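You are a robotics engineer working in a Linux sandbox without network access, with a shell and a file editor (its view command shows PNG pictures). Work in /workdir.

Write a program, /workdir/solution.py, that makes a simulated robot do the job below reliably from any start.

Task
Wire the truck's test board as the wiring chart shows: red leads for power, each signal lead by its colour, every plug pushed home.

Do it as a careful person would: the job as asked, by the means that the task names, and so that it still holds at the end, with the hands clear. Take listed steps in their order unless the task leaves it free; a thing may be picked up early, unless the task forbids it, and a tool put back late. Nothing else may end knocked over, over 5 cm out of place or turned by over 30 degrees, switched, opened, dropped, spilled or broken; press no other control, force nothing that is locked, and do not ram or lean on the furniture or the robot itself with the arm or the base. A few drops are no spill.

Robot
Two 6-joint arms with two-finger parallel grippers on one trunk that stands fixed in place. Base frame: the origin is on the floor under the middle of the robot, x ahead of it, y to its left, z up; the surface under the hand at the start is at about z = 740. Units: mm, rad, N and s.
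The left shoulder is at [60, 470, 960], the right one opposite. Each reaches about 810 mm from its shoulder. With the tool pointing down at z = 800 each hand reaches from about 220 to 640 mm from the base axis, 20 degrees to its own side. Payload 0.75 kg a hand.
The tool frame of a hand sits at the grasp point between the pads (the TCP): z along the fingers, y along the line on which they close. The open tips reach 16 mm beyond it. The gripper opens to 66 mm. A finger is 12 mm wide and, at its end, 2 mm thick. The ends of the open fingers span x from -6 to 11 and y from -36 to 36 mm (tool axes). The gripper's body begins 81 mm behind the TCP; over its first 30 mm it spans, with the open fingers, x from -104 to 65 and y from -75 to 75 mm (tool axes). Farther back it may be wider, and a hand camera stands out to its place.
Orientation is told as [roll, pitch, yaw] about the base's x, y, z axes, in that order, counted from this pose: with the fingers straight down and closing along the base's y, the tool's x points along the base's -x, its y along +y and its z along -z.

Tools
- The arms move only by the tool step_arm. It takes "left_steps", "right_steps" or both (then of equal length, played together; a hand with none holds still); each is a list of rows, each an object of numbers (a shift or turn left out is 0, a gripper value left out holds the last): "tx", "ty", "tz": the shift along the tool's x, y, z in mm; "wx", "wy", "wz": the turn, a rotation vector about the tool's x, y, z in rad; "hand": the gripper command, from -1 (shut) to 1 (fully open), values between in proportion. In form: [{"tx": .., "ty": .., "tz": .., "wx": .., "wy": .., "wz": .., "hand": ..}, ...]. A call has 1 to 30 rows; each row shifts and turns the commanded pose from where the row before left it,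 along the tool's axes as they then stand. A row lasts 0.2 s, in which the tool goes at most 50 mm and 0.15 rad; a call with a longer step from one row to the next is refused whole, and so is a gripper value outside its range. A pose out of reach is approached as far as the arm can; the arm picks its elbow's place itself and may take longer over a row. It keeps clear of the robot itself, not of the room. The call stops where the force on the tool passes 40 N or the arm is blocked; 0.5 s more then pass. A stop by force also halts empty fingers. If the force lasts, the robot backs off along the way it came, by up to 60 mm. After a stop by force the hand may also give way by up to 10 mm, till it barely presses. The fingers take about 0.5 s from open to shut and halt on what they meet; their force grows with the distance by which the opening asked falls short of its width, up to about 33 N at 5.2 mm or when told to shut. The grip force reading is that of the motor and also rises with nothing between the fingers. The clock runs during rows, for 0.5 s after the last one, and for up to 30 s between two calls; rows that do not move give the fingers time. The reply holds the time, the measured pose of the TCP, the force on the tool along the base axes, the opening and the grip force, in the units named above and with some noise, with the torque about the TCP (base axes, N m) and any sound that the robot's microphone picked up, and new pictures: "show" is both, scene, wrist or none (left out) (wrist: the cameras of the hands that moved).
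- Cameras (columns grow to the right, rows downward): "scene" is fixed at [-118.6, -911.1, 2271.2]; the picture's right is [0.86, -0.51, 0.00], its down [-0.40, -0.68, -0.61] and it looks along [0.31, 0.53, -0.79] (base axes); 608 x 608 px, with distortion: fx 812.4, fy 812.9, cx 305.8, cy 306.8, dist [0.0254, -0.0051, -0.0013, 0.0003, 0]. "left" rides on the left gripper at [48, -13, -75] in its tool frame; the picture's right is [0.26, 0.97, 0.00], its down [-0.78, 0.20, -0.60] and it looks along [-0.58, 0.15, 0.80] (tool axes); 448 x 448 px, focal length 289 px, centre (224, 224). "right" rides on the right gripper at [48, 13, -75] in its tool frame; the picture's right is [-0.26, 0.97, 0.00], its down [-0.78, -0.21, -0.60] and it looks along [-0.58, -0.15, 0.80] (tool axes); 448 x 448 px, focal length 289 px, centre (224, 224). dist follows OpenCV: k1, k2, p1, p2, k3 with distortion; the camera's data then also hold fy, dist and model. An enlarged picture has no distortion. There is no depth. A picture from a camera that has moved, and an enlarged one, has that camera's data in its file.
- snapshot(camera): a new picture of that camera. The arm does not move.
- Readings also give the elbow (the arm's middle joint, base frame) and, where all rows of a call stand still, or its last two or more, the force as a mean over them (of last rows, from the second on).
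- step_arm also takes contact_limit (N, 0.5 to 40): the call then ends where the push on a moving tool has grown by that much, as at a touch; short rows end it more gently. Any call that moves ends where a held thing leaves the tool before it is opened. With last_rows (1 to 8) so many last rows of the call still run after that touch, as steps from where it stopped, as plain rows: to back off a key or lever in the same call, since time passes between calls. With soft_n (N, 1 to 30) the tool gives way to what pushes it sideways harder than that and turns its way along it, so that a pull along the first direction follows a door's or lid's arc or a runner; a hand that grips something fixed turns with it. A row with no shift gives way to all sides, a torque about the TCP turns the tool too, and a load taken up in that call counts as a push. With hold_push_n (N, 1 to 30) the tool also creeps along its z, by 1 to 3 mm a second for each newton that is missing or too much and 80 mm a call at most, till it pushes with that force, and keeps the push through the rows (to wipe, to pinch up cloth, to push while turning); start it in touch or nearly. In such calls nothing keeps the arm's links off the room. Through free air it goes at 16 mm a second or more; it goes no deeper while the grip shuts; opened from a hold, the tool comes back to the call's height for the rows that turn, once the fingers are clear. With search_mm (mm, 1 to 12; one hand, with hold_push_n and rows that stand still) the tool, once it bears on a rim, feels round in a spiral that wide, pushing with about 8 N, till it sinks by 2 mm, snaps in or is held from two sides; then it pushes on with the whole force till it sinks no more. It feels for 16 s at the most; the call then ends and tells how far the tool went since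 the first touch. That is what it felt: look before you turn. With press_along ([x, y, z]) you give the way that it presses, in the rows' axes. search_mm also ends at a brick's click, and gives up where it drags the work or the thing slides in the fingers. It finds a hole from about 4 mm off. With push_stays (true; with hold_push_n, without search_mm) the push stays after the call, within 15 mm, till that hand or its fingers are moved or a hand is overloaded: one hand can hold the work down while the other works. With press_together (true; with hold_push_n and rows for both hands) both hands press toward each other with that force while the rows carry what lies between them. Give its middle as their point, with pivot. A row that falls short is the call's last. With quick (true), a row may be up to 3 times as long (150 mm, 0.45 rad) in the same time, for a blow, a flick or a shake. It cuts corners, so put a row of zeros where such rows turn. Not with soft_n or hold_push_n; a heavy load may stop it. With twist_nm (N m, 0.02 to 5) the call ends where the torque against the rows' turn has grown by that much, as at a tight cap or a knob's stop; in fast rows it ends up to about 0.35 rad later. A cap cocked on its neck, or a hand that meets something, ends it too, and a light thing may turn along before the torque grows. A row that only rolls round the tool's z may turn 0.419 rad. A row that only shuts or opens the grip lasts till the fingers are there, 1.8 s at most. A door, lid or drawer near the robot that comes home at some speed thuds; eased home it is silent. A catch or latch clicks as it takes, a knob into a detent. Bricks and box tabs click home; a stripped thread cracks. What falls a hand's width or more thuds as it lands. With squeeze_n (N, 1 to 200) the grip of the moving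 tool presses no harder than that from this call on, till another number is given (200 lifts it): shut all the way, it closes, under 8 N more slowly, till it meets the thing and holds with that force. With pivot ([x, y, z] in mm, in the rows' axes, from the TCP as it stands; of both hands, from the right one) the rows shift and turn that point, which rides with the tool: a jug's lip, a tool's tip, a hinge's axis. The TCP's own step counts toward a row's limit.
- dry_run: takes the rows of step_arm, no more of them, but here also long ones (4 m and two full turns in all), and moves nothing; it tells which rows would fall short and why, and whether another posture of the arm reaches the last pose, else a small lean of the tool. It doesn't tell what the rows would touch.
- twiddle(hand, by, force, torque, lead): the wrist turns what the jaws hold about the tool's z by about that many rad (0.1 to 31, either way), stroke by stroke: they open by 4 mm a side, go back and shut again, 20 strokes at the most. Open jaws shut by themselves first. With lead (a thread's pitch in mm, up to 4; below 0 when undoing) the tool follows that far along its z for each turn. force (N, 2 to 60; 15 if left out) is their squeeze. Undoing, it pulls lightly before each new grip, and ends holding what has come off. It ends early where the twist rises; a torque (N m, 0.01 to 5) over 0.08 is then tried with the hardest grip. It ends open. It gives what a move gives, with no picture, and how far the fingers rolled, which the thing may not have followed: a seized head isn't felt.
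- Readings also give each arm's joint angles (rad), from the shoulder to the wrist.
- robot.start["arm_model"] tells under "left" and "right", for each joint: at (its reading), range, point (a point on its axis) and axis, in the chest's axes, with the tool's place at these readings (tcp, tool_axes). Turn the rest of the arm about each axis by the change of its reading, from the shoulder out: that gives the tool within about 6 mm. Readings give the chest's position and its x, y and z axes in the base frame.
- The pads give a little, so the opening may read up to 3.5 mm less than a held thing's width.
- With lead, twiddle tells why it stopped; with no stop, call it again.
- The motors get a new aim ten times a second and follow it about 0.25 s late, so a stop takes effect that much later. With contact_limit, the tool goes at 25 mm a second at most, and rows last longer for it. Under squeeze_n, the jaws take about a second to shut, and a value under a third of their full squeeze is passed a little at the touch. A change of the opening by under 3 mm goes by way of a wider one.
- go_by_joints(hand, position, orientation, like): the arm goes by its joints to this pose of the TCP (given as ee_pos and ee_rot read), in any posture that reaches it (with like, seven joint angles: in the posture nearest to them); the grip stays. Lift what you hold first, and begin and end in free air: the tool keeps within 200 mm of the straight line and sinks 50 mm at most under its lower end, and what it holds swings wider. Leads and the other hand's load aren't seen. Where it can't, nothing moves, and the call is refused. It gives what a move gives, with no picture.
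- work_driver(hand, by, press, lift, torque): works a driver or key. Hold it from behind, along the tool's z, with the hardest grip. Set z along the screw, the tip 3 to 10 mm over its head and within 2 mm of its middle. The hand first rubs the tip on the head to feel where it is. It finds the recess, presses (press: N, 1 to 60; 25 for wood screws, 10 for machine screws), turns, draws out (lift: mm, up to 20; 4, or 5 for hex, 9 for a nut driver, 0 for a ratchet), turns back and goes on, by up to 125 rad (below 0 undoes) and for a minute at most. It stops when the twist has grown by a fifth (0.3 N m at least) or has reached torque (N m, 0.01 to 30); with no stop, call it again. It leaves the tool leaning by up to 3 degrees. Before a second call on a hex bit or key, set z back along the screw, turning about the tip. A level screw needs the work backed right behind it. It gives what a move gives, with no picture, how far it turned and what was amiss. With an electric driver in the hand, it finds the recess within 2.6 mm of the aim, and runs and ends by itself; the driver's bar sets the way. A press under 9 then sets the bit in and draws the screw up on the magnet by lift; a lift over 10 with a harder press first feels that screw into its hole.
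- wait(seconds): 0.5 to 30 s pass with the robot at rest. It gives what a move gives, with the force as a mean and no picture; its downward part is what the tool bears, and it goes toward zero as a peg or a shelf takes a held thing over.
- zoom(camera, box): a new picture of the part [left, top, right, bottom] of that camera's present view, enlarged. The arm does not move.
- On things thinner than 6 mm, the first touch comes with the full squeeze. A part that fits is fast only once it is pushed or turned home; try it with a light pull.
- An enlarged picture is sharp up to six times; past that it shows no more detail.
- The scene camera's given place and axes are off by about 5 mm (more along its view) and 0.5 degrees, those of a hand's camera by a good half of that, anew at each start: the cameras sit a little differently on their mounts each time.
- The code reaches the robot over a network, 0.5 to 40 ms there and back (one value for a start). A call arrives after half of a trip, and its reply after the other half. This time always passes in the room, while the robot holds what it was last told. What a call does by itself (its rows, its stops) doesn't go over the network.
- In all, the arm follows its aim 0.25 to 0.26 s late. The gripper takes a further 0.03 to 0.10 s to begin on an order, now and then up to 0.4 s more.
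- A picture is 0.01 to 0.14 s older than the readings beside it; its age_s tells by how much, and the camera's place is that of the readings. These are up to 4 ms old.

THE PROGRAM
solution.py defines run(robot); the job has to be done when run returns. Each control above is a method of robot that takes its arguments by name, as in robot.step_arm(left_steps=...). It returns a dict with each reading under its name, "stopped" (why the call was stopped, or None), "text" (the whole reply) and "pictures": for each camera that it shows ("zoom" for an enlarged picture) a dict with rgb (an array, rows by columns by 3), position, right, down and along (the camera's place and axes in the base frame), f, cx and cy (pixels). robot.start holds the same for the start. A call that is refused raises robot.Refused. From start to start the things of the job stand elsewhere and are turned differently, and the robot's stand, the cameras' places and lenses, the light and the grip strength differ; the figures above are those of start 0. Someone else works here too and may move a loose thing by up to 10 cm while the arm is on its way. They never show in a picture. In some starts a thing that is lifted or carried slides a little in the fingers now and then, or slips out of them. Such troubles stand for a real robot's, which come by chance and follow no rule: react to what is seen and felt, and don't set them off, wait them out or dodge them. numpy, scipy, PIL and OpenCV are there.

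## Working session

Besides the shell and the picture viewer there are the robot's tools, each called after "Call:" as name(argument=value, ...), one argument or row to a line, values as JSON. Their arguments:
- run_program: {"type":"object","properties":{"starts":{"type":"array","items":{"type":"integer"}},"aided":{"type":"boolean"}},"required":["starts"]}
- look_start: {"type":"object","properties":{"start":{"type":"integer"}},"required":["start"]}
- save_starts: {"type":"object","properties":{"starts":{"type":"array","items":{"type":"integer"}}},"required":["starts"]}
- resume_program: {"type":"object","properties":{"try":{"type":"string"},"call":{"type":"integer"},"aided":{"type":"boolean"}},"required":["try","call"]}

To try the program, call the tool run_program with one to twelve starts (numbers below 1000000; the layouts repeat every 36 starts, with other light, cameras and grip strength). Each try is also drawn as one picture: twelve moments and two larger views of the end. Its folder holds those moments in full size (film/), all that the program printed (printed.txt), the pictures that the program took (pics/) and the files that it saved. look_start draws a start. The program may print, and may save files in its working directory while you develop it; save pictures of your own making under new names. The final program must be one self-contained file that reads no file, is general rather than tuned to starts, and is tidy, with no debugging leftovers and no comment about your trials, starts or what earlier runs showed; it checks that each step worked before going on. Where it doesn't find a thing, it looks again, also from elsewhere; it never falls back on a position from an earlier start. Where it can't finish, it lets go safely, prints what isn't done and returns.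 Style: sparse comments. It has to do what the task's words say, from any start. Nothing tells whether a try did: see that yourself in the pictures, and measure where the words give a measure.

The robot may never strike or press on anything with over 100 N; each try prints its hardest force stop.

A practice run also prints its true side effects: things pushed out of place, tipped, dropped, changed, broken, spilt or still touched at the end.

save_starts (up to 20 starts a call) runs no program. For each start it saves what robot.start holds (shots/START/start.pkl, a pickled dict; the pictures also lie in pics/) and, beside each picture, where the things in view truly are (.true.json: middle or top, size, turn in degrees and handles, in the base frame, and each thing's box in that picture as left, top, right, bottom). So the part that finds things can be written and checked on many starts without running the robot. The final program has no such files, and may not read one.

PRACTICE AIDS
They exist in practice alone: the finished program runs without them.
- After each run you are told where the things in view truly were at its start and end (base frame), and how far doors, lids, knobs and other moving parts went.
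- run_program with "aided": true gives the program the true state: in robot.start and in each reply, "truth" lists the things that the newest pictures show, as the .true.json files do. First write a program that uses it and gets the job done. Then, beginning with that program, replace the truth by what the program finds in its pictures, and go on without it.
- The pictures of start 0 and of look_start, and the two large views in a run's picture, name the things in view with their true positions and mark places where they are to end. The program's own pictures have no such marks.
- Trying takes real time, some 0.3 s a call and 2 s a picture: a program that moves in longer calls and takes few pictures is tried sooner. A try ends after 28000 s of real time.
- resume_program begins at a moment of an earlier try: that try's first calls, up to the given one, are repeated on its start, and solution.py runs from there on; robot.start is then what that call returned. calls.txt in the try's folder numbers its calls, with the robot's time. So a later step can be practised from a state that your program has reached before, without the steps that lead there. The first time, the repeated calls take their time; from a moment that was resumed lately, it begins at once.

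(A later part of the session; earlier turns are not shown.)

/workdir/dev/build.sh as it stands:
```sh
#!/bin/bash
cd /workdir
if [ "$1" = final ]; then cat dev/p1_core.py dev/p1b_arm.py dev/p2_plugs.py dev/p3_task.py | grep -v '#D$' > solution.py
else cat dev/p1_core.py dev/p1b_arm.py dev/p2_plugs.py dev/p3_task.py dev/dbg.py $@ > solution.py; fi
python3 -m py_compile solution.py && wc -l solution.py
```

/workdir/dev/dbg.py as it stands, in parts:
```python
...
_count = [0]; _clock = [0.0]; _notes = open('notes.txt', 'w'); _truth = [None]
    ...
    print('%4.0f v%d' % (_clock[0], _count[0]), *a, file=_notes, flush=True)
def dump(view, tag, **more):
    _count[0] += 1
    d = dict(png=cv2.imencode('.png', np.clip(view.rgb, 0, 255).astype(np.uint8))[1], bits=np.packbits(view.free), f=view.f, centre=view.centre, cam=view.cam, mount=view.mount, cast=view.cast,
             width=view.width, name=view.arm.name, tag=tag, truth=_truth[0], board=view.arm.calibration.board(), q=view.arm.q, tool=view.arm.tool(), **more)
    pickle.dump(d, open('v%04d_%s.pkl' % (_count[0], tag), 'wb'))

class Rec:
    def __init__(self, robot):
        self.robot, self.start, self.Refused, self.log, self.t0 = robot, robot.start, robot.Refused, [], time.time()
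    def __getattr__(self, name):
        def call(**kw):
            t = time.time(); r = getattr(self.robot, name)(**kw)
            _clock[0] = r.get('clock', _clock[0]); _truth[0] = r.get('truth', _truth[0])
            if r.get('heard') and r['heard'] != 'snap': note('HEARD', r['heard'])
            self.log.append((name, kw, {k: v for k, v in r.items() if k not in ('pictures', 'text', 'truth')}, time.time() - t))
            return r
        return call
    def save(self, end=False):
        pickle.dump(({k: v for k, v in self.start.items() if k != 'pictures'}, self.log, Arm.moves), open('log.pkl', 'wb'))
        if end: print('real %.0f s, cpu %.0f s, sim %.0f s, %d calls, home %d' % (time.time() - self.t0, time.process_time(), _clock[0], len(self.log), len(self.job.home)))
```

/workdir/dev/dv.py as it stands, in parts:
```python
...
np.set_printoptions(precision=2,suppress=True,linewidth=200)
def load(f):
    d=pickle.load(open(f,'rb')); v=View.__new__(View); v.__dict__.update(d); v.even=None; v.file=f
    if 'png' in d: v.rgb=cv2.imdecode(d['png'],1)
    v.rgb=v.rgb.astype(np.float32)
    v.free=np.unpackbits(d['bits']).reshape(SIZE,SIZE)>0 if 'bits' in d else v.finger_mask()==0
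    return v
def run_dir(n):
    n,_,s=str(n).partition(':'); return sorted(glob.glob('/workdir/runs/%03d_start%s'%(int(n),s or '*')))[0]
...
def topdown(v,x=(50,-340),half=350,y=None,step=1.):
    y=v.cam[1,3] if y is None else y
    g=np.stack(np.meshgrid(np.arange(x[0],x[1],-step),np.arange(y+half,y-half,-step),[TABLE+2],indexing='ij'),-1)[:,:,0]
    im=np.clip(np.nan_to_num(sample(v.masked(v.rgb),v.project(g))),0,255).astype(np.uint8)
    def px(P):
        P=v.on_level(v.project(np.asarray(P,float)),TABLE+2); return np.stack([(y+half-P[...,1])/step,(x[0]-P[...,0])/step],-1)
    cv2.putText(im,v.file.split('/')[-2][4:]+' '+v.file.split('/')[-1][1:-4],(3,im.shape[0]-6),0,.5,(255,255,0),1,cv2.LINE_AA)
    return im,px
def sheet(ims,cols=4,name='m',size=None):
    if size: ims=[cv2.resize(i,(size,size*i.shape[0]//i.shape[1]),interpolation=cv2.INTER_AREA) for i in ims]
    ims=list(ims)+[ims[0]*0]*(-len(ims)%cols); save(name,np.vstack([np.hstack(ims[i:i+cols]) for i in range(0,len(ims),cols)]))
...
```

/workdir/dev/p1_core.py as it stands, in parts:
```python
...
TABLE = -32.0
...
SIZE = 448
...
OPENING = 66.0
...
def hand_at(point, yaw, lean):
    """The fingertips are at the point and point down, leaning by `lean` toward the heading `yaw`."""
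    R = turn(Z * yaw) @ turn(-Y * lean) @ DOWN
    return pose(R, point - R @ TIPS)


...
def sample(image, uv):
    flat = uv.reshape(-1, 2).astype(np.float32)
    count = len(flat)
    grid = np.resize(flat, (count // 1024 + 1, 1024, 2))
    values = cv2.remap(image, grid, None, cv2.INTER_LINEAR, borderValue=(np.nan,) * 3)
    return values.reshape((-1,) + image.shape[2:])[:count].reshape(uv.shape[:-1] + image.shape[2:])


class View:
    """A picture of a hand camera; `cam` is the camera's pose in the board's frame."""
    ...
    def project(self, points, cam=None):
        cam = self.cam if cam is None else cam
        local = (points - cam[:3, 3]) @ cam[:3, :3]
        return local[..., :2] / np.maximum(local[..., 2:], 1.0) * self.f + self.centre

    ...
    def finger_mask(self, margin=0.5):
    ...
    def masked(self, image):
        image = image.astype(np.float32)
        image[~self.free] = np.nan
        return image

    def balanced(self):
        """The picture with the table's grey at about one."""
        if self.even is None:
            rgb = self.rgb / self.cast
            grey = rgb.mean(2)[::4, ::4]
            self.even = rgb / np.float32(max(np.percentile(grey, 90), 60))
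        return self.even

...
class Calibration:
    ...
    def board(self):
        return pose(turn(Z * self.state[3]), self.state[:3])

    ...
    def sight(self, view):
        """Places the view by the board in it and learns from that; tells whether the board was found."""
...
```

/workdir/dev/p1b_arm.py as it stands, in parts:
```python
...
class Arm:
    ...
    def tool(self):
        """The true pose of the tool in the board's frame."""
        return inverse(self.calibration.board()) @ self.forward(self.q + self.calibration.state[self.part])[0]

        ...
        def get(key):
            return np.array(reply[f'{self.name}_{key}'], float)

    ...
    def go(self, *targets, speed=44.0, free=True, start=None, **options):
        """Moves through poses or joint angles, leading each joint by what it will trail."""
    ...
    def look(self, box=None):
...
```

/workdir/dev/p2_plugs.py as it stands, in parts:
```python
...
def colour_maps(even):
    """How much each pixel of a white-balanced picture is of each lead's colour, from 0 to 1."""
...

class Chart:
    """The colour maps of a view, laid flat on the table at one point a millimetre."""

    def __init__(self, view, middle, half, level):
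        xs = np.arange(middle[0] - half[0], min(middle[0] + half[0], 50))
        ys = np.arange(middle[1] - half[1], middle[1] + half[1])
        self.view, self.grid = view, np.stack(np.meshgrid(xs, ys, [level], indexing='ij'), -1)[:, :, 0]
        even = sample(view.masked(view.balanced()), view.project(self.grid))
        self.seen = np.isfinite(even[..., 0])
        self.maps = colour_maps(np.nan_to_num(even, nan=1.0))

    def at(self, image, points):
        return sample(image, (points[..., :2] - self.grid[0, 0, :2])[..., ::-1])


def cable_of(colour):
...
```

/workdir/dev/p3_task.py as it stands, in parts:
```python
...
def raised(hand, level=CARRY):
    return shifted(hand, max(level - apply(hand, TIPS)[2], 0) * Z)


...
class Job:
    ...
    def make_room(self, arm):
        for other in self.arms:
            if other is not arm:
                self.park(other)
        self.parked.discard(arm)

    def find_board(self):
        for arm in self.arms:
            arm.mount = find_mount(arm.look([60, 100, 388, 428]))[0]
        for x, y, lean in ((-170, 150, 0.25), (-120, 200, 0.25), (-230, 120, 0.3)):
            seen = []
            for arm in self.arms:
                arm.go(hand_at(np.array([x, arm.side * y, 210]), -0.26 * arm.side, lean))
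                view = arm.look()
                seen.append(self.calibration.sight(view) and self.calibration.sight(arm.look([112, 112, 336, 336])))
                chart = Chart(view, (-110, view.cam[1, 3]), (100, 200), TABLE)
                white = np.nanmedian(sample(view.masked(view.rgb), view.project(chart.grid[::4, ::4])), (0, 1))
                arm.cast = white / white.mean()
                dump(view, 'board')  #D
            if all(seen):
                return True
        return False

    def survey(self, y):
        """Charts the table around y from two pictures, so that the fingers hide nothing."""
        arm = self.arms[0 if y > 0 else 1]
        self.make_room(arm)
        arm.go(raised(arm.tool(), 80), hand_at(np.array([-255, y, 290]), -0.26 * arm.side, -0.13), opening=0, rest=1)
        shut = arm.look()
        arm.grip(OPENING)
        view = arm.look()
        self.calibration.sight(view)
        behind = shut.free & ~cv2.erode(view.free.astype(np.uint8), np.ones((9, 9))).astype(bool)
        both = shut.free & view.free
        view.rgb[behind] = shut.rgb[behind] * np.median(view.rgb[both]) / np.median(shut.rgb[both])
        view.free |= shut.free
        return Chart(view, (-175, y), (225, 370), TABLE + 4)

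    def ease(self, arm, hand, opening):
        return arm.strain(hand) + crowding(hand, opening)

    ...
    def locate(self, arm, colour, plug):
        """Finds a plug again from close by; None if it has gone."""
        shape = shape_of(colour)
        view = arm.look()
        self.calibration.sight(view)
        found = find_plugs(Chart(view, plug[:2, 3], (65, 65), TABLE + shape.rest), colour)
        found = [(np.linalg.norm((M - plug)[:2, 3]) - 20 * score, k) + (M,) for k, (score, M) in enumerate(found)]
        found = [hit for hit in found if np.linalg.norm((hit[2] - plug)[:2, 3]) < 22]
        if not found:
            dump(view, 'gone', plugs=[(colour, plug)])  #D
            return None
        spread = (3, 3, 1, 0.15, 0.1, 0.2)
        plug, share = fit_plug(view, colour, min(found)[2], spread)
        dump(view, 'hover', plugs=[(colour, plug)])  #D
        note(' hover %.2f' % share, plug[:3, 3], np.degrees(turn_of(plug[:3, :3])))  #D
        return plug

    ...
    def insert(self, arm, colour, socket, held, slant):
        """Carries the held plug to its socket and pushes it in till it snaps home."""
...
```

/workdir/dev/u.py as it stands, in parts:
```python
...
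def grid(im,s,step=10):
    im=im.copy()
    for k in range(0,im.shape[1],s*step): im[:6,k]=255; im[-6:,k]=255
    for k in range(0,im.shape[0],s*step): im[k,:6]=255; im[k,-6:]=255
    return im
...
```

```bash
cd /workdir; python3 - <<'E'
import re
p='dev/p2_plugs.py'; s=open(p).read()
old=s[s.index('class Chart:'):s.index('    def at(self, image, points):')]
new='''class Chart:
    """The colour maps of views from one place, the sharpest last, laid flat at one point a millimetre."""

    def __init__(self, views, middle, half, level):
        xs = np.arange(middle[0] - half[0], min(middle[0] + half[0], 50))
        ys = np.arange(middle[1] - half[1], middle[1] + half[1])
        self.view, self.grid = views[0], np.stack(np.meshgrid(xs, ys, [level], indexing='ij'), -1)[:, :, 0]
        self.even = np.full(self.grid.shape, np.nan, np.float32)
        for view in views:
            even = sample(view.masked(view.balanced()), view.project(self.grid))
            self.even = np.where(np.isfinite(even), even, self.even)
        self.seen = np.isfinite(self.even[..., 0])
        self.maps = colour_maps(np.nan_to_num(self.even, nan=1.0))

'''
open(p,'w').write(s.replace(old,new))
p='dev/p3_task.py'; s=open(p).read()
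s=s.replace("Chart(view, (-110","Chart([view], (-110").replace("Chart(view, plug","Chart([view], plug")
old=s[s.index('    def survey(self, y):'):s.index('    def ease(self')]
new='''    def survey(self, y):
        """Charts the table around y from high above."""
        arm = self.arms[0 if y > 0 else 1]
        self.make_room(arm)
        arm.go(raised(arm.tool(), 80), hand_at(np.array([-320, y, 345]), -0.26 * arm.side, 0.12), opening=OPENING, rest=1)
        views = [arm.look(), arm.look([0, 0, 244, 244]), arm.look([204, 0, 448, 244])]
        seen = self.calibration.sight(views[0])
        for view in views:
            view.cam = views[0].cam
        dump(views[0], 'survey', seen=seen, more=[pack(view) for view in views[1:]])  #D
        return Chart(views, (-175, y), (225, 370), TABLE + 4)

'''
open(p,'w').write(s.replace(old,new))
p='dev/dbg.py'; s=open(p).read()
old=s[s.index('def dump('):s.index('class Rec')]
new='''def pack(view):
    return dict(png=cv2.imencode('.png', np.clip(view.rgb, 0, 255).astype(np.uint8))[1], bits=np.packbits(view.free), f=view.f, centre=view.centre, cam=view.cam, mount=view.mount, cast=view.cast,
             width=view.width, name=view.arm.name, truth=_truth[0], board=view.arm.calibration.board(), q=view.arm.q, tool=view.arm.tool())
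def dump(view, tag, **more):
    _count[0] += 1
    pickle.dump(dict(pack(view), tag=tag, **more), open('v%04d_%s.pkl' % (_count[0], tag), 'wb'))

'''
open(p,'w').write(s.replace(old,new))
p='dev/dv.py'; s=open(p).read()
old=s[s.index('def load(f):'):s.index('def run_dir')]
new='''def unpack(d,f):
    v=View.__new__(View); v.__dict__.update(d); v.even=None; v.file=f
    if 'png' in d: v.rgb=cv2.imdecode(d['png'],1)
    v.rgb=v.rgb.astype(np.float32)
    v.free=np.unpackbits(d['bits']).reshape(SIZE,SIZE)>0 if 'bits' in d else v.finger_mask()==0
    v.all=[v]+[unpack(m,f) for m in d.get('more',[])]
    return v
def load(f): return unpack(pickle.load(open(f,'rb')),f)
'''
s=s.replace(old,new)
s=s.replace("im=np.clip(np.nan_to_num(sample(v.masked(v.rgb),v.project(g))),0,255).astype(np.uint8)","""im=np.zeros(g.shape,np.float32)
    for w in v.all:
        e=sample(w.masked(w.balanced()*215),w.project(g)); im=np.where(np.isfinite(e),e,im)
    im=np.clip(im,0,255).astype(np.uint8)""")
open(p,'w').write(s)
E
cat > dev/e6.py <<'E'

def run(robot):
    cv2.setNumThreads(1)
    robot = Rec(robot)
    job = Job(robot)
    robot.job = job
    print('board', job.find_board(), job.calibration.state[:4].round(2))
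    job.survey(240)
    job.survey(-240)
    robot.save(True)
E
dev/build.sh dev/e6.py
```

```text
1222 solution.py
```

Call:
run_program(
  starts=[0,1,2,3,4,5,6,7,8,9,10,11],
)

```text
start 0: the program ran to its end; ended at 17 s after 18 calls; force stops 0; side effects: none; picture: runs/016_start0/film.png
truly, at the start (base frame, mm): red power lead middle [377.0, 409.0, 743.0]; power plug middle [472.0, 414.0, 744.0], turned -100.0 degrees; power plug middle [465.0, 373.0, 744.0], turned -100.0 degrees; red power lead middle [420.0, 231.0, 747.0]; power plug middle [511.0, 257.0, 744.0], turned -91.0 degrees; power plug middle [511.0, 215.0, 744.0], turned -91.0 degrees; red power lead middle [360.0, 258.0, 743.0]; power plug middle [447.0, 218.0, 744.0], turned -127.0 degrees; power plug middle [421.0, 185.0, 744.0], turned -127.0 degrees; red power lead middle [393.0, 137.0, 743.0]; power plug middle [487.0, 153.0, 744.0], turned -93.0 degrees; power plug middle [485.0, 111.0, 744.0], turned -93.0 degrees; red power lead middle [385.0, 54.0, 743.0]; power plug middle [479.0, 66.0, 744.0], turned -95.0 degrees; power plug middle [475.0, 25.0, 744.0], turned -95.0 degrees; black signal lead middle [413.0, -182.0, 742.0]
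truly, at the end (base frame, mm): red power lead middle [377.0, 409.0, 743.0]; power plug middle [472.0, 414.0, 744.0], turned -100.0 degrees; power plug middle [465.0, 373.0, 744.0], turned -100.0 degrees; red power lead middle [420.0, 231.0, 747.0]; power plug middle [511.0, 257.0, 744.0], turned -91.0 degrees; power plug middle [511.0, 215.0, 744.0], turned -91.0 degrees; red power lead middle [360.0, 258.0, 743.0]; power plug middle [447.0, 218.0, 744.0], turned -127.0 degrees; power plug middle [421.0, 185.0, 744.0], turned -127.0 degrees; red power lead middle [393.0, 137.0, 743.0]; power plug middle [487.0, 153.0, 744.0], turned -93.0 degrees; power plug middle [485.0, 111.0, 744.0], turned -93.0 degrees; red power lead middle [385.0, 54.0, 743.0]; power plug middle [479.0, 66.0, 744.0], turned -95.0 degrees; power plug middle [475.0, 25.0, 744.0], turned -95.0 degrees; black signal lead middle [413.0, -182.0, 742.0]
board True [543.6  -7.7 772.   -0. ]
real 24 s, cpu 5 s, sim 17 s, 18 calls, home 0

start 1: the program ran to its end; ended at 16 s after 18 calls; force stops 0; side effects: none; picture: runs/016_start1/film.png
truly, at the start (base frame, mm): red power lead middle [393.0, 367.0, 743.0]; power plug middle [484.0, 397.0, 744.0], turned -85.0 degrees; power plug middle [487.0, 355.0, 744.0], turned -85.0 degrees; red power lead middle [382.0, 223.0, 743.0]; power plug middle [464.0, 259.0, 744.0], turned -68.0 degrees; power plug middle [480.0, 220.0, 744.0], turned -68.0 degrees; red power lead middle [289.0, 147.0, 743.0]; power plug middle [381.0, 170.0, 745.0], turned -89.0 degrees; power plug middle [383.0, 128.0, 744.0], turned -89.0 degrees; red power lead middle [397.0, 163.0, 743.0]; power plug middle [492.0, 163.0, 744.0], turned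 -103.0 degrees; power plug middle [483.0, 122.0, 744.0], turned -103.0 degrees; red power lead middle [328.0, -71.0, 743.0]; power plug middle [396.0, -4.0, 745.0], turned -58.0 degrees; power plug middle [418.0, -40.0, 745.0], turned -58.0 degrees; black signal lead middle [425.0, -189.0, 742.0]
truly, at the end (base frame, mm): red power lead middle [393.0, 367.0, 743.0]; power plug middle [484.0, 397.0, 744.0], turned -85.0 degrees; power plug middle [487.0, 355.0, 744.0], turned -85.0 degrees; red power lead middle [382.0, 223.0, 743.0]; power plug middle [464.0, 259.0, 744.0], turned -68.0 degrees; power plug middle [480.0, 220.0, 744.0], turned -68.0 degrees; red power lead middle [289.0, 147.0, 743.0]; power plug middle [381.0, 170.0, 745.0], turned -89.0 degrees; power plug middle [383.0, 128.0, 744.0], turned -89.0 degrees; red power lead middle [397.0, 163.0, 743.0]; power plug middle [492.0, 163.0, 744.0], turned -103.0 degrees; power plug middle [483.0, 122.0, 744.0], turned -103.0 degrees; red power lead middle [328.0, -71.0, 743.0]; power plug middle [396.0, -4.0, 745.0], turned -58.0 degrees; power plug middle [418.0, -40.0, 745.0], turned -58.0 degrees; black signal lead middle [425.0, -189.0, 742.0]
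board True [541.5 -63.1 772.5  -0. ]
real 25 s, cpu 5 s, sim 16 s, 18 calls, home 0

start 2: the program ran to its end; ended at 17 s after 18 calls; force stops 0; side effects: none; picture: runs/016_start2/film.png
truly, at the start (base frame, mm): red power lead middle [332.0, 303.0, 743.0]; power plug middle [416.0, 349.0, 744.0], turned -74.0 degrees; power plug middle [427.0, 308.0, 744.0], turned -74.0 degrees; red power lead middle [475.0, 191.0, 743.0]; power plug middle [545.0, 199.0, 744.0], turned -61.0 degrees; power plug middle [565.0, 162.0, 744.0], turned -61.0 degrees; red power lead middle [328.0, 140.0, 744.0]; power plug middle [411.0, 176.0, 744.0], turned -82.0 degrees; power plug middle [426.0, 141.0, 744.0], turned -80.0 degrees; red power lead middle [323.0, 88.0, 744.0]; power plug middle [413.0, 75.0, 745.0], turned -114.0 degrees; power plug middle [407.0, 37.0, 745.0], turned -112.0 degrees; red power lead middle [433.0, 35.0, 743.0]; power plug middle [525.0, 58.0, 744.0], turned -89.0 degrees; power plug middle [526.0, 16.0, 744.0], turned -89.0 degrees; black signal lead middle [459.0, -177.0, 742.0]
truly, at the end (base frame, mm): red power lead middle [332.0, 303.0, 743.0]; power plug middle [416.0, 349.0, 744.0], turned -74.0 degrees; power plug middle [427.0, 308.0, 744.0], turned -74.0 degrees; red power lead middle [475.0, 191.0, 743.0]; power plug middle [545.0, 199.0, 744.0], turned -61.0 degrees; power plug middle [565.0, 162.0, 744.0], turned -61.0 degrees; red power lead middle [328.0, 140.0, 744.0]; power plug middle [411.0, 176.0, 744.0], turned -82.0 degrees; power plug middle [426.0, 141.0, 744.0], turned -80.0 degrees; red power lead middle [323.0, 88.0, 744.0]; power plug middle [413.0, 75.0, 745.0], turned -114.0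 degrees; power plug middle [407.0, 37.0, 745.0], turned -112.0 degrees; red power lead middle [433.0, 35.0, 743.0]; power plug middle [525.0, 58.0, 744.0], turned -89.0 degrees; power plug middle [526.0, 16.0, 744.0], turned -89.0 degrees; black signal lead middle [459.0, -177.0, 742.0]
board True [586.5 -62.3 772.9  -0. ]
real 24 s, cpu 6 s, sim 17 s, 18 calls, home 0

start 3: the program ran to its end; ended at 17 s after 18 calls; force stops 0; side effects: none; picture: runs/016_start3/film.png
truly, at the start (base frame, mm): red power lead middle [277.0, 383.0, 743.0]; power plug middle [372.0, 375.0, 744.0], turned -108.0 degrees; power plug middle [359.0, 335.0, 744.0], turned -108.0 degrees; red power lead middle [411.0, 299.0, 743.0]; power plug middle [485.0, 360.0, 744.0], turned -63.0 degrees; power plug middle [503.0, 322.0, 744.0], turned -63.0 degrees; red power lead middle [419.0, 248.0, 743.0]; power plug middle [513.0, 276.0, 744.0], turned -110.0 degrees; power plug middle [498.0, 237.0, 744.0], turned -110.0 degrees; red power lead middle [377.0, 152.0, 743.0]; power plug middle [470.0, 134.0, 744.0], turned -114.0 degrees; power plug middle [453.0, 95.0, 744.0], turned -114.0 degrees; red power lead middle [338.0, 54.0, 743.0]; power plug middle [433.0, 48.0, 744.0], turned -107.0 degrees; power plug middle [421.0, 7.0, 745.0], turned -107.0 degrees; black signal lead middle [290.0, -194.0, 742.0]
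truly, at the end (base frame, mm): red power lead middle [277.0, 383.0, 743.0]; power plug middle [372.0, 375.0, 744.0], turned -108.0 degrees; power plug middle [359.0, 335.0, 744.0], turned -108.0 degrees; red power lead middle [411.0, 299.0, 743.0]; power plug middle [485.0, 360.0, 744.0], turned -63.0 degrees; power plug middle [503.0, 322.0, 744.0], turned -63.0 degrees; red power lead middle [419.0, 248.0, 743.0]; power plug middle [513.0, 276.0, 744.0], turned -110.0 degrees; power plug middle [498.0, 237.0, 744.0], turned -110.0 degrees; red power lead middle [377.0, 152.0, 743.0]; power plug middle [470.0, 134.0, 744.0], turned -114.0 degrees; power plug middle [453.0, 95.0, 744.0], turned -114.0 degrees; red power lead middle [338.0, 54.0, 743.0]; power plug middle [433.0, 48.0, 744.0], turned -107.0 degrees; power plug middle [421.0, 7.0, 745.0], turned -107.0 degrees; black signal lead middle [290.0, -194.0, 742.0]
board True [543.5  -8.4 771.   -0. ]
real 25 s, cpu 6 s, sim 17 s, 18 calls, home 0

start 4: the program ran to its end; ended at 16 s after 18 calls; force stops 0; side effects: none; picture: runs/016_start4/film.png
truly, at the start (base frame, mm): red power lead middle [412.0, 449.0, 743.0]; power plug middle [507.0, 460.0, 744.0], turned -96.0 degrees; power plug middle [502.0, 418.0, 744.0], turned -96.0 degrees; red power lead middle [386.0, 339.0, 743.0]; power plug middle [478.0, 365.0, 744.0], turned -87.0 degrees; power plug middle [480.0, 323.0, 744.0], turned -87.0 degrees; red power lead middle [288.0, 202.0, 743.0]; power plug middle [380.0, 224.0, 744.0], turned -89.0 degrees; power plug middle [381.0, 182.0, 744.0], turned -89.0 degrees; red power lead middle [410.0, 111.0, 743.0]; power plug middle [502.0, 137.0, 744.0], turned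 -87.0 degrees; power plug middle [504.0, 95.0, 744.0], turned -87.0 degrees; red power lead middle [405.0, -4.0, 743.0]; power plug middle [486.0, 20.0, 744.0], turned -66.0 degrees; power plug middle [503.0, -18.0, 744.0], turned -66.0 degrees; black signal lead middle [401.0, -102.0, 742.0]
truly, at the end (base frame, mm): red power lead middle [412.0, 449.0, 743.0]; power plug middle [507.0, 460.0, 744.0], turned -96.0 degrees; power plug middle [502.0, 418.0, 744.0], turned -96.0 degrees; red power lead middle [386.0, 339.0, 743.0]; power plug middle [478.0, 365.0, 744.0], turned -87.0 degrees; power plug middle [480.0, 323.0, 744.0], turned -87.0 degrees; red power lead middle [288.0, 202.0, 743.0]; power plug middle [380.0, 224.0, 744.0], turned -89.0 degrees; power plug middle [381.0, 182.0, 744.0], turned -89.0 degrees; red power lead middle [410.0, 111.0, 743.0]; power plug middle [502.0, 137.0, 744.0], turned -87.0 degrees; power plug middle [504.0, 95.0, 744.0], turned -87.0 degrees; red power lead middle [405.0, -4.0, 743.0]; power plug middle [486.0, 20.0, 744.0], turned -66.0 degrees; power plug middle [503.0, -18.0, 744.0], turned -66.0 degrees; black signal lead middle [401.0, -102.0, 742.0]
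board True [532.8 -13.4 773.5  -0. ]
real 24 s, cpu 5 s, sim 16 s, 18 calls, home 0

start 5: the program ran to its end; ended at 27 s after 23 calls; force stops 0; side effects: none; picture: runs/016_start5/film.png
truly, at the start (base frame, mm): red power lead middle [470.0, 474.0, 743.0]; power plug middle [552.0, 521.0, 744.0], turned -73.0 degrees; power plug middle [564.0, 481.0, 744.0], turned -73.0 degrees; red power lead middle [459.0, 292.0, 743.0]; power plug middle [549.0, 303.0, 744.0], turned -87.0 degrees; power plug middle [551.0, 261.0, 744.0], turned -87.0 degrees; red power lead middle [388.0, 307.0, 743.0]; power plug middle [476.0, 343.0, 744.0], turned -81.0 degrees; power plug middle [482.0, 301.0, 744.0], turned -81.0 degrees; red power lead middle [472.0, 205.0, 743.0]; power plug middle [561.0, 172.0, 744.0], turned -123.0 degrees; power plug middle [538.0, 137.0, 744.0], turned -123.0 degrees; red power lead middle [355.0, 119.0, 743.0]; power plug middle [446.0, 147.0, 744.0], turned -86.0 degrees; power plug middle [449.0, 105.0, 744.0], turned -86.0 degrees; black signal lead middle [464.0, -69.0, 743.0]
truly, at the end (base frame, mm): red power lead middle [470.0, 474.0, 743.0]; power plug middle [552.0, 521.0, 744.0], turned -73.0 degrees; power plug middle [564.0, 481.0, 744.0], turned -73.0 degrees; red power lead middle [459.0, 292.0, 743.0]; power plug middle [549.0, 303.0, 744.0], turned -87.0 degrees; power plug middle [551.0, 261.0, 744.0], turned -87.0 degrees; red power lead middle [388.0, 307.0, 743.0]; power plug middle [476.0, 343.0, 744.0], turned -81.0 degrees; power plug middle [482.0, 301.0, 744.0], turned -81.0 degrees; red power lead middle [472.0, 205.0, 743.0]; power plug middle [561.0, 172.0, 744.0], turned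 -123.0 degrees; power plug middle [538.0, 137.0, 744.0], turned -123.0 degrees; red power lead middle [355.0, 119.0, 743.0]; power plug middle [446.0, 147.0, 744.0], turned -86.0 degrees; power plug middle [449.0, 105.0, 744.0], turned -86.0 degrees; black signal lead middle [464.0, -69.0, 743.0]
board True [586.9  87.9 773.4   0. ]
real 39 s, cpu 11 s, sim 27 s, 23 calls, home 0

start 6: the program ran to its end; ended at 16 s after 18 calls; force stops 0; side effects: none; picture: runs/016_start6/film.png
truly, at the start (base frame, mm): red power lead middle [384.0, 346.0, 743.0]; power plug middle [461.0, 402.0, 744.0], turned -67.0 degrees; red power lead middle [421.0, 250.0, 743.0]; power plug middle [502.0, 299.0, 744.0], turned -72.0 degrees; power plug middle [515.0, 259.0, 744.0], turned -72.0 degrees; red power lead middle [354.0, 229.0, 744.0]; power plug middle [447.0, 250.0, 745.0], turned -89.0 degrees; power plug middle [446.0, 208.0, 744.0], turned -90.0 degrees; red power lead middle [348.0, 100.0, 743.0]; power plug middle [426.0, 154.0, 744.0], turned -68.0 degrees; power plug middle [442.0, 115.0, 744.0], turned -68.0 degrees; red power lead middle [345.0, 20.0, 744.0]; power plug middle [429.0, 65.0, 744.0], turned -75.0 degrees; power plug middle [439.0, 24.0, 745.0], turned -75.0 degrees; black signal lead middle [420.0, -325.0, 742.0]; black signal plug middle [495.0, -262.0, 745.0], turned -63.0 degrees
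truly, at the end (base frame, mm): red power lead middle [384.0, 346.0, 743.0]; power plug middle [461.0, 402.0, 744.0], turned -67.0 degrees; power plug middle [477.0, 364.0, 744.0], turned -67.0 degrees; red power lead middle [421.0, 250.0, 743.0]; power plug middle [502.0, 299.0, 744.0], turned -72.0 degrees; power plug middle [515.0, 259.0, 744.0], turned -72.0 degrees; red power lead middle [354.0, 229.0, 744.0]; power plug middle [447.0, 250.0, 745.0], turned -89.0 degrees; power plug middle [446.0, 208.0, 744.0], turned -90.0 degrees; red power lead middle [348.0, 100.0, 743.0]; power plug middle [426.0, 154.0, 744.0], turned -68.0 degrees; power plug middle [442.0, 115.0, 744.0], turned -68.0 degrees; red power lead middle [345.0, 20.0, 744.0]; power plug middle [429.0, 65.0, 744.0], turned -75.0 degrees; black signal lead middle [420.0, -325.0, 742.0]; black signal plug middle [495.0, -262.0, 745.0], turned -63.0 degrees
board True [534.5  -9.4 772.4   0. ]
real 23 s, cpu 5 s, sim 16 s, 18 calls, home 0

start 7: the program ran to its end; ended at 16 s after 18 calls; force stops 0; side effects: none; picture: runs/016_start7/film.png
truly, at the start (base frame, mm): red power lead middle [357.0, 411.0, 743.0]; power plug middle [447.0, 443.0, 744.0], turned -83.0 degrees; power plug middle [452.0, 402.0, 744.0], turned -83.0 degrees; red power lead middle [385.0, 292.0, 743.0]; power plug middle [453.0, 359.0, 744.0], turned -58.0 degrees; power plug middle [475.0, 323.0, 744.0], turned -58.0 degrees; red power lead middle [281.0, 125.0, 743.0]; power plug middle [340.0, 200.0, 744.0], turned -51.0 degrees; power plug middle [366.0, 167.0, 744.0], turned -51.0 degrees; red power lead middle [372.0, 148.0, 744.0]; power plug middle [465.0, 139.0, 744.0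], turned -109.0 degrees; power plug middle [452.0, 100.0, 744.0], turned -109.0 degrees; red power lead middle [329.0, 54.0, 743.0]; power plug middle [424.0, 53.0, 744.0], turned -103.0 degrees; power plug middle [415.0, 12.0, 744.0], turned -103.0 degrees; black signal lead middle [419.0, -117.0, 742.0]
truly, at the end (base frame, mm): red power lead middle [357.0, 411.0, 743.0]; power plug middle [447.0, 443.0, 744.0], turned -83.0 degrees; power plug middle [452.0, 402.0, 744.0], turned -83.0 degrees; red power lead middle [385.0, 292.0, 743.0]; power plug middle [453.0, 359.0, 744.0], turned -58.0 degrees; power plug middle [475.0, 323.0, 744.0], turned -58.0 degrees; red power lead middle [281.0, 125.0, 743.0]; power plug middle [340.0, 200.0, 744.0], turned -51.0 degrees; power plug middle [366.0, 167.0, 744.0], turned -51.0 degrees; red power lead middle [372.0, 148.0, 744.0]; power plug middle [465.0, 139.0, 744.0], turned -109.0 degrees; power plug middle [452.0, 100.0, 744.0], turned -109.0 degrees; red power lead middle [329.0, 54.0, 743.0]; power plug middle [424.0, 53.0, 744.0], turned -103.0 degrees; power plug middle [415.0, 12.0, 744.0], turned -103.0 degrees; black signal lead middle [419.0, -117.0, 742.0]
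board True [536.4  -8.  772.3   0. ]
real 25 s, cpu 5 s, sim 16 s, 18 calls, home 0

start 8: the program ran to its end; ended at 16 s after 18 calls; force stops 0; side effects: none; picture: runs/016_start8/film.png
truly, at the start (base frame, mm): red power lead middle [440.0, 352.0, 743.0]; power plug middle [535.0, 358.0, 744.0], turned -74.0 degrees; red power lead middle [315.0, 213.0, 743.0]; power plug middle [403.0, 249.0, 744.0], turned -81.0 degrees; power plug middle [410.0, 208.0, 744.0], turned -81.0 degrees; red power lead middle [421.0, 176.0, 743.0]; power plug middle [516.0, 197.0, 744.0], turned -98.0 degrees; power plug middle [511.0, 155.0, 744.0], turned -98.0 degrees; red power lead middle [465.0, 33.0, 743.0]; power plug middle [546.0, 82.0, 744.0], turned -71.0 degrees; power plug middle [559.0, 43.0, 744.0], turned -71.0 degrees; red power lead middle [342.0, -28.0, 743.0]; power plug middle [436.0, -14.0, 744.0], turned -94.0 degrees; power plug middle [433.0, -56.0, 744.0], turned -94.0 degrees; black signal lead middle [420.0, -264.0, 742.0]; black signal plug middle [516.0, -236.0, 745.0], turned -91.0 degrees
truly, at the end (base frame, mm): red power lead middle [440.0, 352.0, 743.0]; power plug middle [523.0, 398.0, 744.0], turned -74.0 degrees; red power lead middle [315.0, 213.0, 743.0]; power plug middle [403.0, 249.0, 744.0], turned -81.0 degrees; power plug middle [410.0, 208.0, 744.0], turned -81.0 degrees; red power lead middle [421.0, 176.0, 743.0]; power plug middle [516.0, 197.0, 744.0], turned -98.0 degrees; power plug middle [511.0, 155.0, 744.0], turned -98.0 degrees; red power lead middle [465.0, 33.0, 743.0]; power plug middle [546.0, 82.0, 744.0], turned -71.0 degrees; power plug middle [559.0, 43.0, 744.0], turned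 -71.0 degrees; red power lead middle [342.0, -28.0, 743.0]; power plug middle [436.0, -14.0, 744.0], turned -94.0 degrees; power plug middle [433.0, -56.0, 744.0], turned -94.0 degrees; black signal lead middle [420.0, -264.0, 742.0]; black signal plug middle [516.0, -236.0, 745.0], turned -91.0 degrees
board True [582.7 -66.5 773.8  -0. ]
real 23 s, cpu 5 s, sim 16 s, 18 calls, home 0

start 9: the program ran to its end; ended at 17 s after 18 calls; force stops 0; side effects: none; picture: runs/016_start9/film.png
truly, at the start (base frame, mm): red power lead middle [416.0, 279.0, 743.0]; power plug middle [485.0, 292.0, 744.0], turned -57.0 degrees; power plug middle [508.0, 257.0, 744.0], turned -57.0 degrees; red power lead middle [268.0, 244.0, 743.0]; power plug middle [360.0, 270.0, 744.0], turned -87.0 degrees; power plug middle [362.0, 228.0, 744.0], turned -87.0 degrees; red power lead middle [310.0, 179.0, 743.0]; power plug middle [405.0, 185.0, 744.0], turned -99.0 degrees; power plug middle [398.0, 143.0, 744.0], turned -99.0 degrees; red power lead middle [346.0, 80.0, 743.0]; power plug middle [441.0, 79.0, 744.0], turned -103.0 degrees; power plug middle [432.0, 39.0, 744.0], turned -103.0 degrees; red power lead middle [363.0, -155.0, 743.0]; power plug middle [445.0, -107.0, 744.0], turned -73.0 degrees; power plug middle [457.0, -147.0, 744.0], turned -73.0 degrees; black signal lead middle [274.0, -255.0, 742.0]
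truly, at the end (base frame, mm): red power lead middle [416.0, 279.0, 743.0]; power plug middle [485.0, 292.0, 744.0], turned -57.0 degrees; power plug middle [508.0, 257.0, 744.0], turned -57.0 degrees; red power lead middle [268.0, 244.0, 743.0]; power plug middle [360.0, 270.0, 744.0], turned -87.0 degrees; power plug middle [362.0, 228.0, 744.0], turned -87.0 degrees; red power lead middle [310.0, 179.0, 743.0]; power plug middle [405.0, 185.0, 744.0], turned -99.0 degrees; power plug middle [398.0, 143.0, 744.0], turned -99.0 degrees; red power lead middle [346.0, 80.0, 743.0]; power plug middle [441.0, 79.0, 744.0], turned -103.0 degrees; power plug middle [432.0, 39.0, 744.0], turned -103.0 degrees; red power lead middle [363.0, -155.0, 743.0]; power plug middle [445.0, -107.0, 744.0], turned -73.0 degrees; power plug middle [457.0, -147.0, 744.0], turned -73.0 degrees; black signal lead middle [274.0, -255.0, 742.0]
board True [535.9 -55.4 772.8   0. ]
real 24 s, cpu 6 s, sim 16 s, 18 calls, home 0

start 10: the program ran to its end; ended at 15 s after 18 calls; force stops 0; side effects: none; picture: runs/016_start10/film.png
truly, at the start (base frame, mm): red power lead middle [384.0, 424.0, 743.0]; power plug middle [470.0, 382.0, 744.0], turned -129.0 degrees; power plug middle [443.0, 349.0, 744.0], turned -129.0 degrees; red power lead middle [418.0, 268.0, 744.0]; power plug middle [502.0, 298.0, 744.0], turned -70.0 degrees; power plug middle [515.0, 258.0, 744.0], turned -70.0 degrees; red power lead middle [338.0, 237.0, 744.0]; power plug middle [435.0, 242.0, 744.0], turned -100.0 degrees; power plug middle [424.0, 198.0, 745.0], turned -99.0 degrees; red power lead middle [400.0, 169.0, 743.0]; power plug middle [489.0, 134.0, 744.0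], turned -124.0 degrees; power plug middle [465.0, 99.0, 744.0], turned -125.0 degrees; red power lead middle [303.0, 27.0, 743.0]; power plug middle [397.0, 45.0, 745.0], turned -92.0 degrees; power plug middle [395.0, 3.0, 744.0], turned -92.0 degrees; black signal lead middle [360.0, -228.0, 743.0]
truly, at the end (base frame, mm): red power lead middle [384.0, 424.0, 743.0]; power plug middle [470.0, 382.0, 744.0], turned -129.0 degrees; power plug middle [443.0, 349.0, 744.0], turned -129.0 degrees; red power lead middle [418.0, 268.0, 744.0]; power plug middle [502.0, 298.0, 744.0], turned -70.0 degrees; power plug middle [515.0, 258.0, 744.0], turned -70.0 degrees; red power lead middle [338.0, 237.0, 744.0]; power plug middle [435.0, 242.0, 744.0], turned -100.0 degrees; power plug middle [424.0, 198.0, 745.0], turned -99.0 degrees; red power lead middle [400.0, 169.0, 743.0]; power plug middle [489.0, 134.0, 744.0], turned -124.0 degrees; power plug middle [465.0, 99.0, 744.0], turned -125.0 degrees; red power lead middle [303.0, 27.0, 743.0]; power plug middle [397.0, 45.0, 745.0], turned -92.0 degrees; power plug middle [395.0, 3.0, 744.0], turned -92.0 degrees; black signal lead middle [360.0, -228.0, 743.0]
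board True [538.  -10.5 773.1  -0. ]
real 22 s, cpu 4 s, sim 15 s, 18 calls, home 0

start 11: the program ran to its end; ended at 16 s after 18 calls; force stops 0; side effects: none; picture: runs/016_start11/film.png
truly, at the start (base frame, mm): red power lead middle [255.0, 388.0, 743.0]; power plug middle [350.0, 397.0, 744.0], turned -97.0 degrees; power plug middle [344.0, 356.0, 745.0], turned -97.0 degrees; red power lead middle [384.0, 336.0, 743.0]; power plug middle [478.0, 319.0, 744.0], turned -114.0 degrees; power plug middle [461.0, 280.0, 744.0], turned -114.0 degrees; red power lead middle [291.0, 255.0, 743.0]; power plug middle [382.0, 227.0, 744.0], turned -121.0 degrees; power plug middle [361.0, 190.0, 744.0], turned -121.0 degrees; red power lead middle [389.0, 120.0, 743.0]; power plug middle [464.0, 178.0, 744.0], turned -66.0 degrees; power plug middle [482.0, 140.0, 744.0], turned -66.0 degrees; red power lead middle [321.0, 30.0, 743.0]; power plug middle [416.0, 33.0, 744.0], turned -101.0 degrees; power plug middle [408.0, -8.0, 744.0], turned -101.0 degrees; black signal lead middle [411.0, -196.0, 742.0]
truly, at the end (base frame, mm): red power lead middle [255.0, 388.0, 743.0]; power plug middle [350.0, 397.0, 744.0], turned -97.0 degrees; power plug middle [344.0, 356.0, 745.0], turned -97.0 degrees; red power lead middle [384.0, 336.0, 743.0]; power plug middle [478.0, 319.0, 744.0], turned -114.0 degrees; power plug middle [461.0, 280.0, 744.0], turned -114.0 degrees; red power lead middle [291.0, 255.0, 743.0]; power plug middle [382.0, 227.0, 744.0], turned -121.0 degrees; power plug middle [361.0, 190.0, 744.0], turned -121.0 degrees; red power lead middle [389.0, 120.0, 743.0]; power plug middle [464.0, 178.0, 744.0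], turned -66.0 degrees; power plug middle [482.0, 140.0, 744.0], turned -66.0 degrees; red power lead middle [321.0, 30.0, 743.0]; power plug middle [408.0, -8.0, 744.0], turned -101.0 degrees; black signal lead middle [411.0, -196.0, 742.0]; black signal plug middle [508.0, -211.0, 745.0], turned -111.0 degrees
board True [534.6 -17.4 773.3  -0. ]
real 26 s, cpu 5 s, sim 16 s, 18 calls, home 0
```

```bash
cd /workdir/dev; cat > o3.py <<'E'
from dv import *
def whole(vs,step=1.5):
    ims=[topdown(v,y=s*290,half=290,x=(40,-360),step=step)[0] for v,s in zip(vs,(1,-1))]
    return np.hstack(ims)
if __name__=='__main__':
    sheet([whole(views('%s:%s'%(sys.argv[1],s),'survey')[-2:]) for s in sys.argv[2:]],2)
E
python3 o3.py 16 0 1 2 3 4 5 6 7
```

```text
(no output)
```

View /workdir/out/m.png

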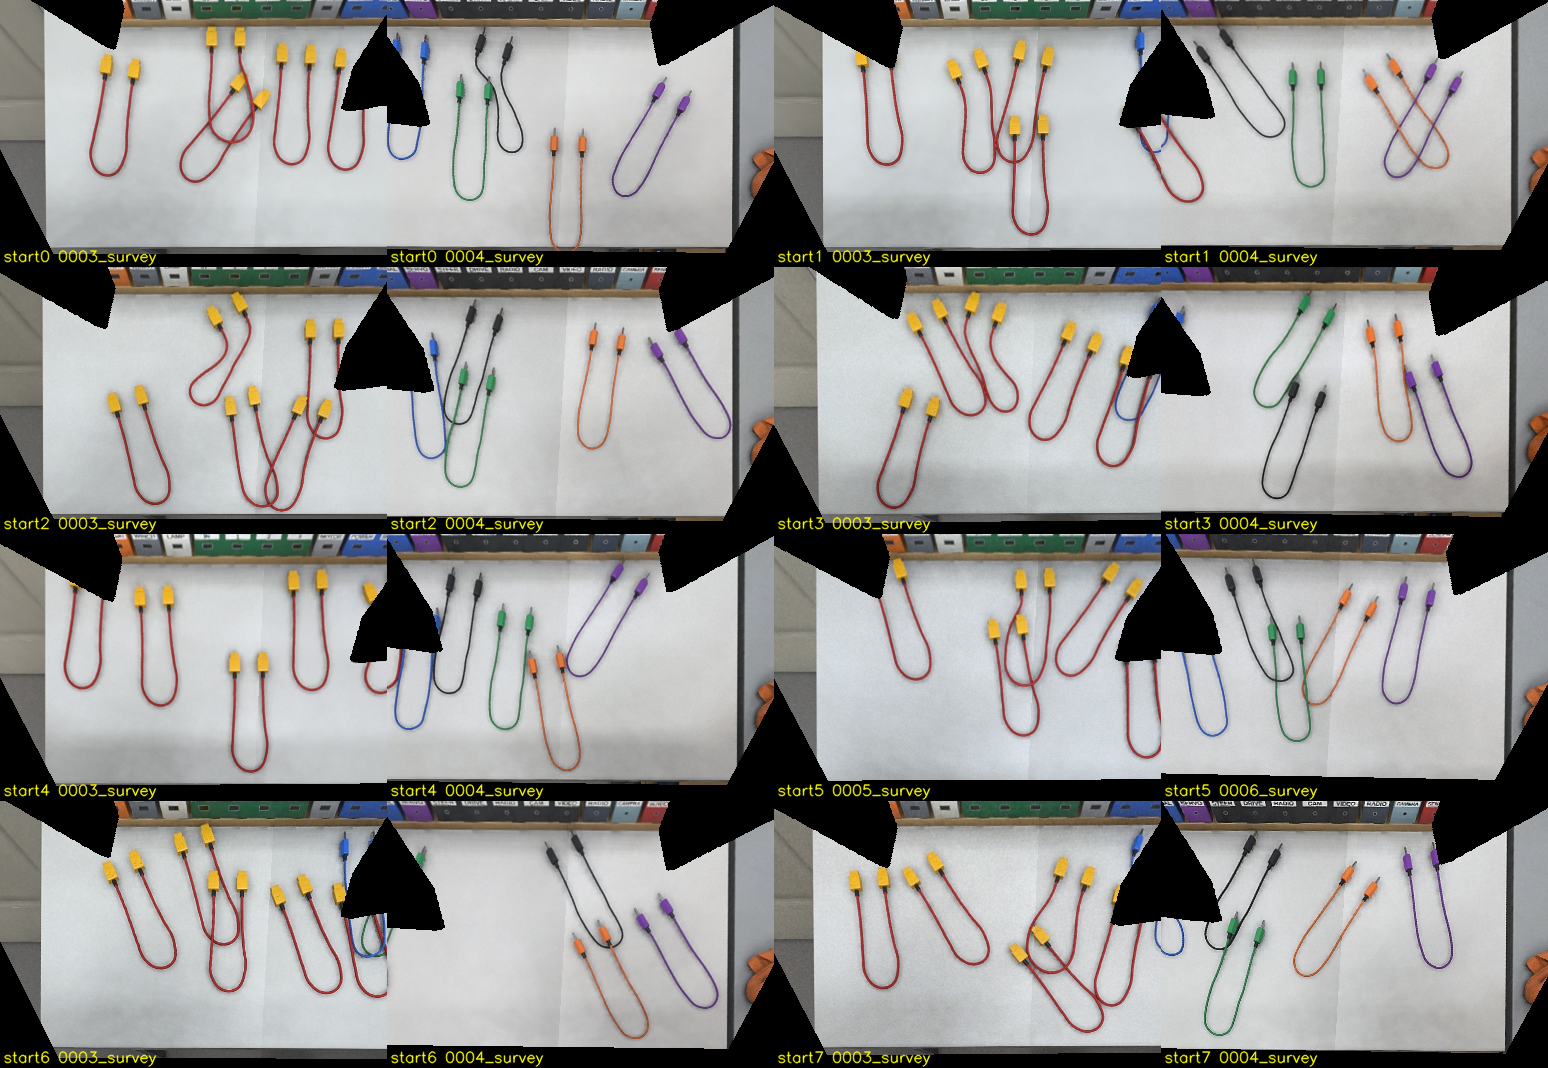

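```bash
cd /workdir; ls runs/015_start0 | grep -i 'end\|survey_orange\|survey_green' | tr '\n' ' '; python3 dev/dv.py 15 106,end,309 top raw; python3 - <<'E'
import sys; sys.path.insert(0,'/workdir/dev')
from dv import *
print([[v.seen for v in views('16:%d'%s,'survey')] for s in range(12)])
E
```

```text
v0096_survey_green.pkl v0101_survey_green.pkl v0107_survey_orange.pkl v0112_survey_orange.pkl v0420_end.pkl v0421_end.pkl [[False, True], [False, False], [False, True], [False, False], [False, False], [False, True], [True, False], [False, True], [False, False], [False, False], [True, True], [False, False]]
```

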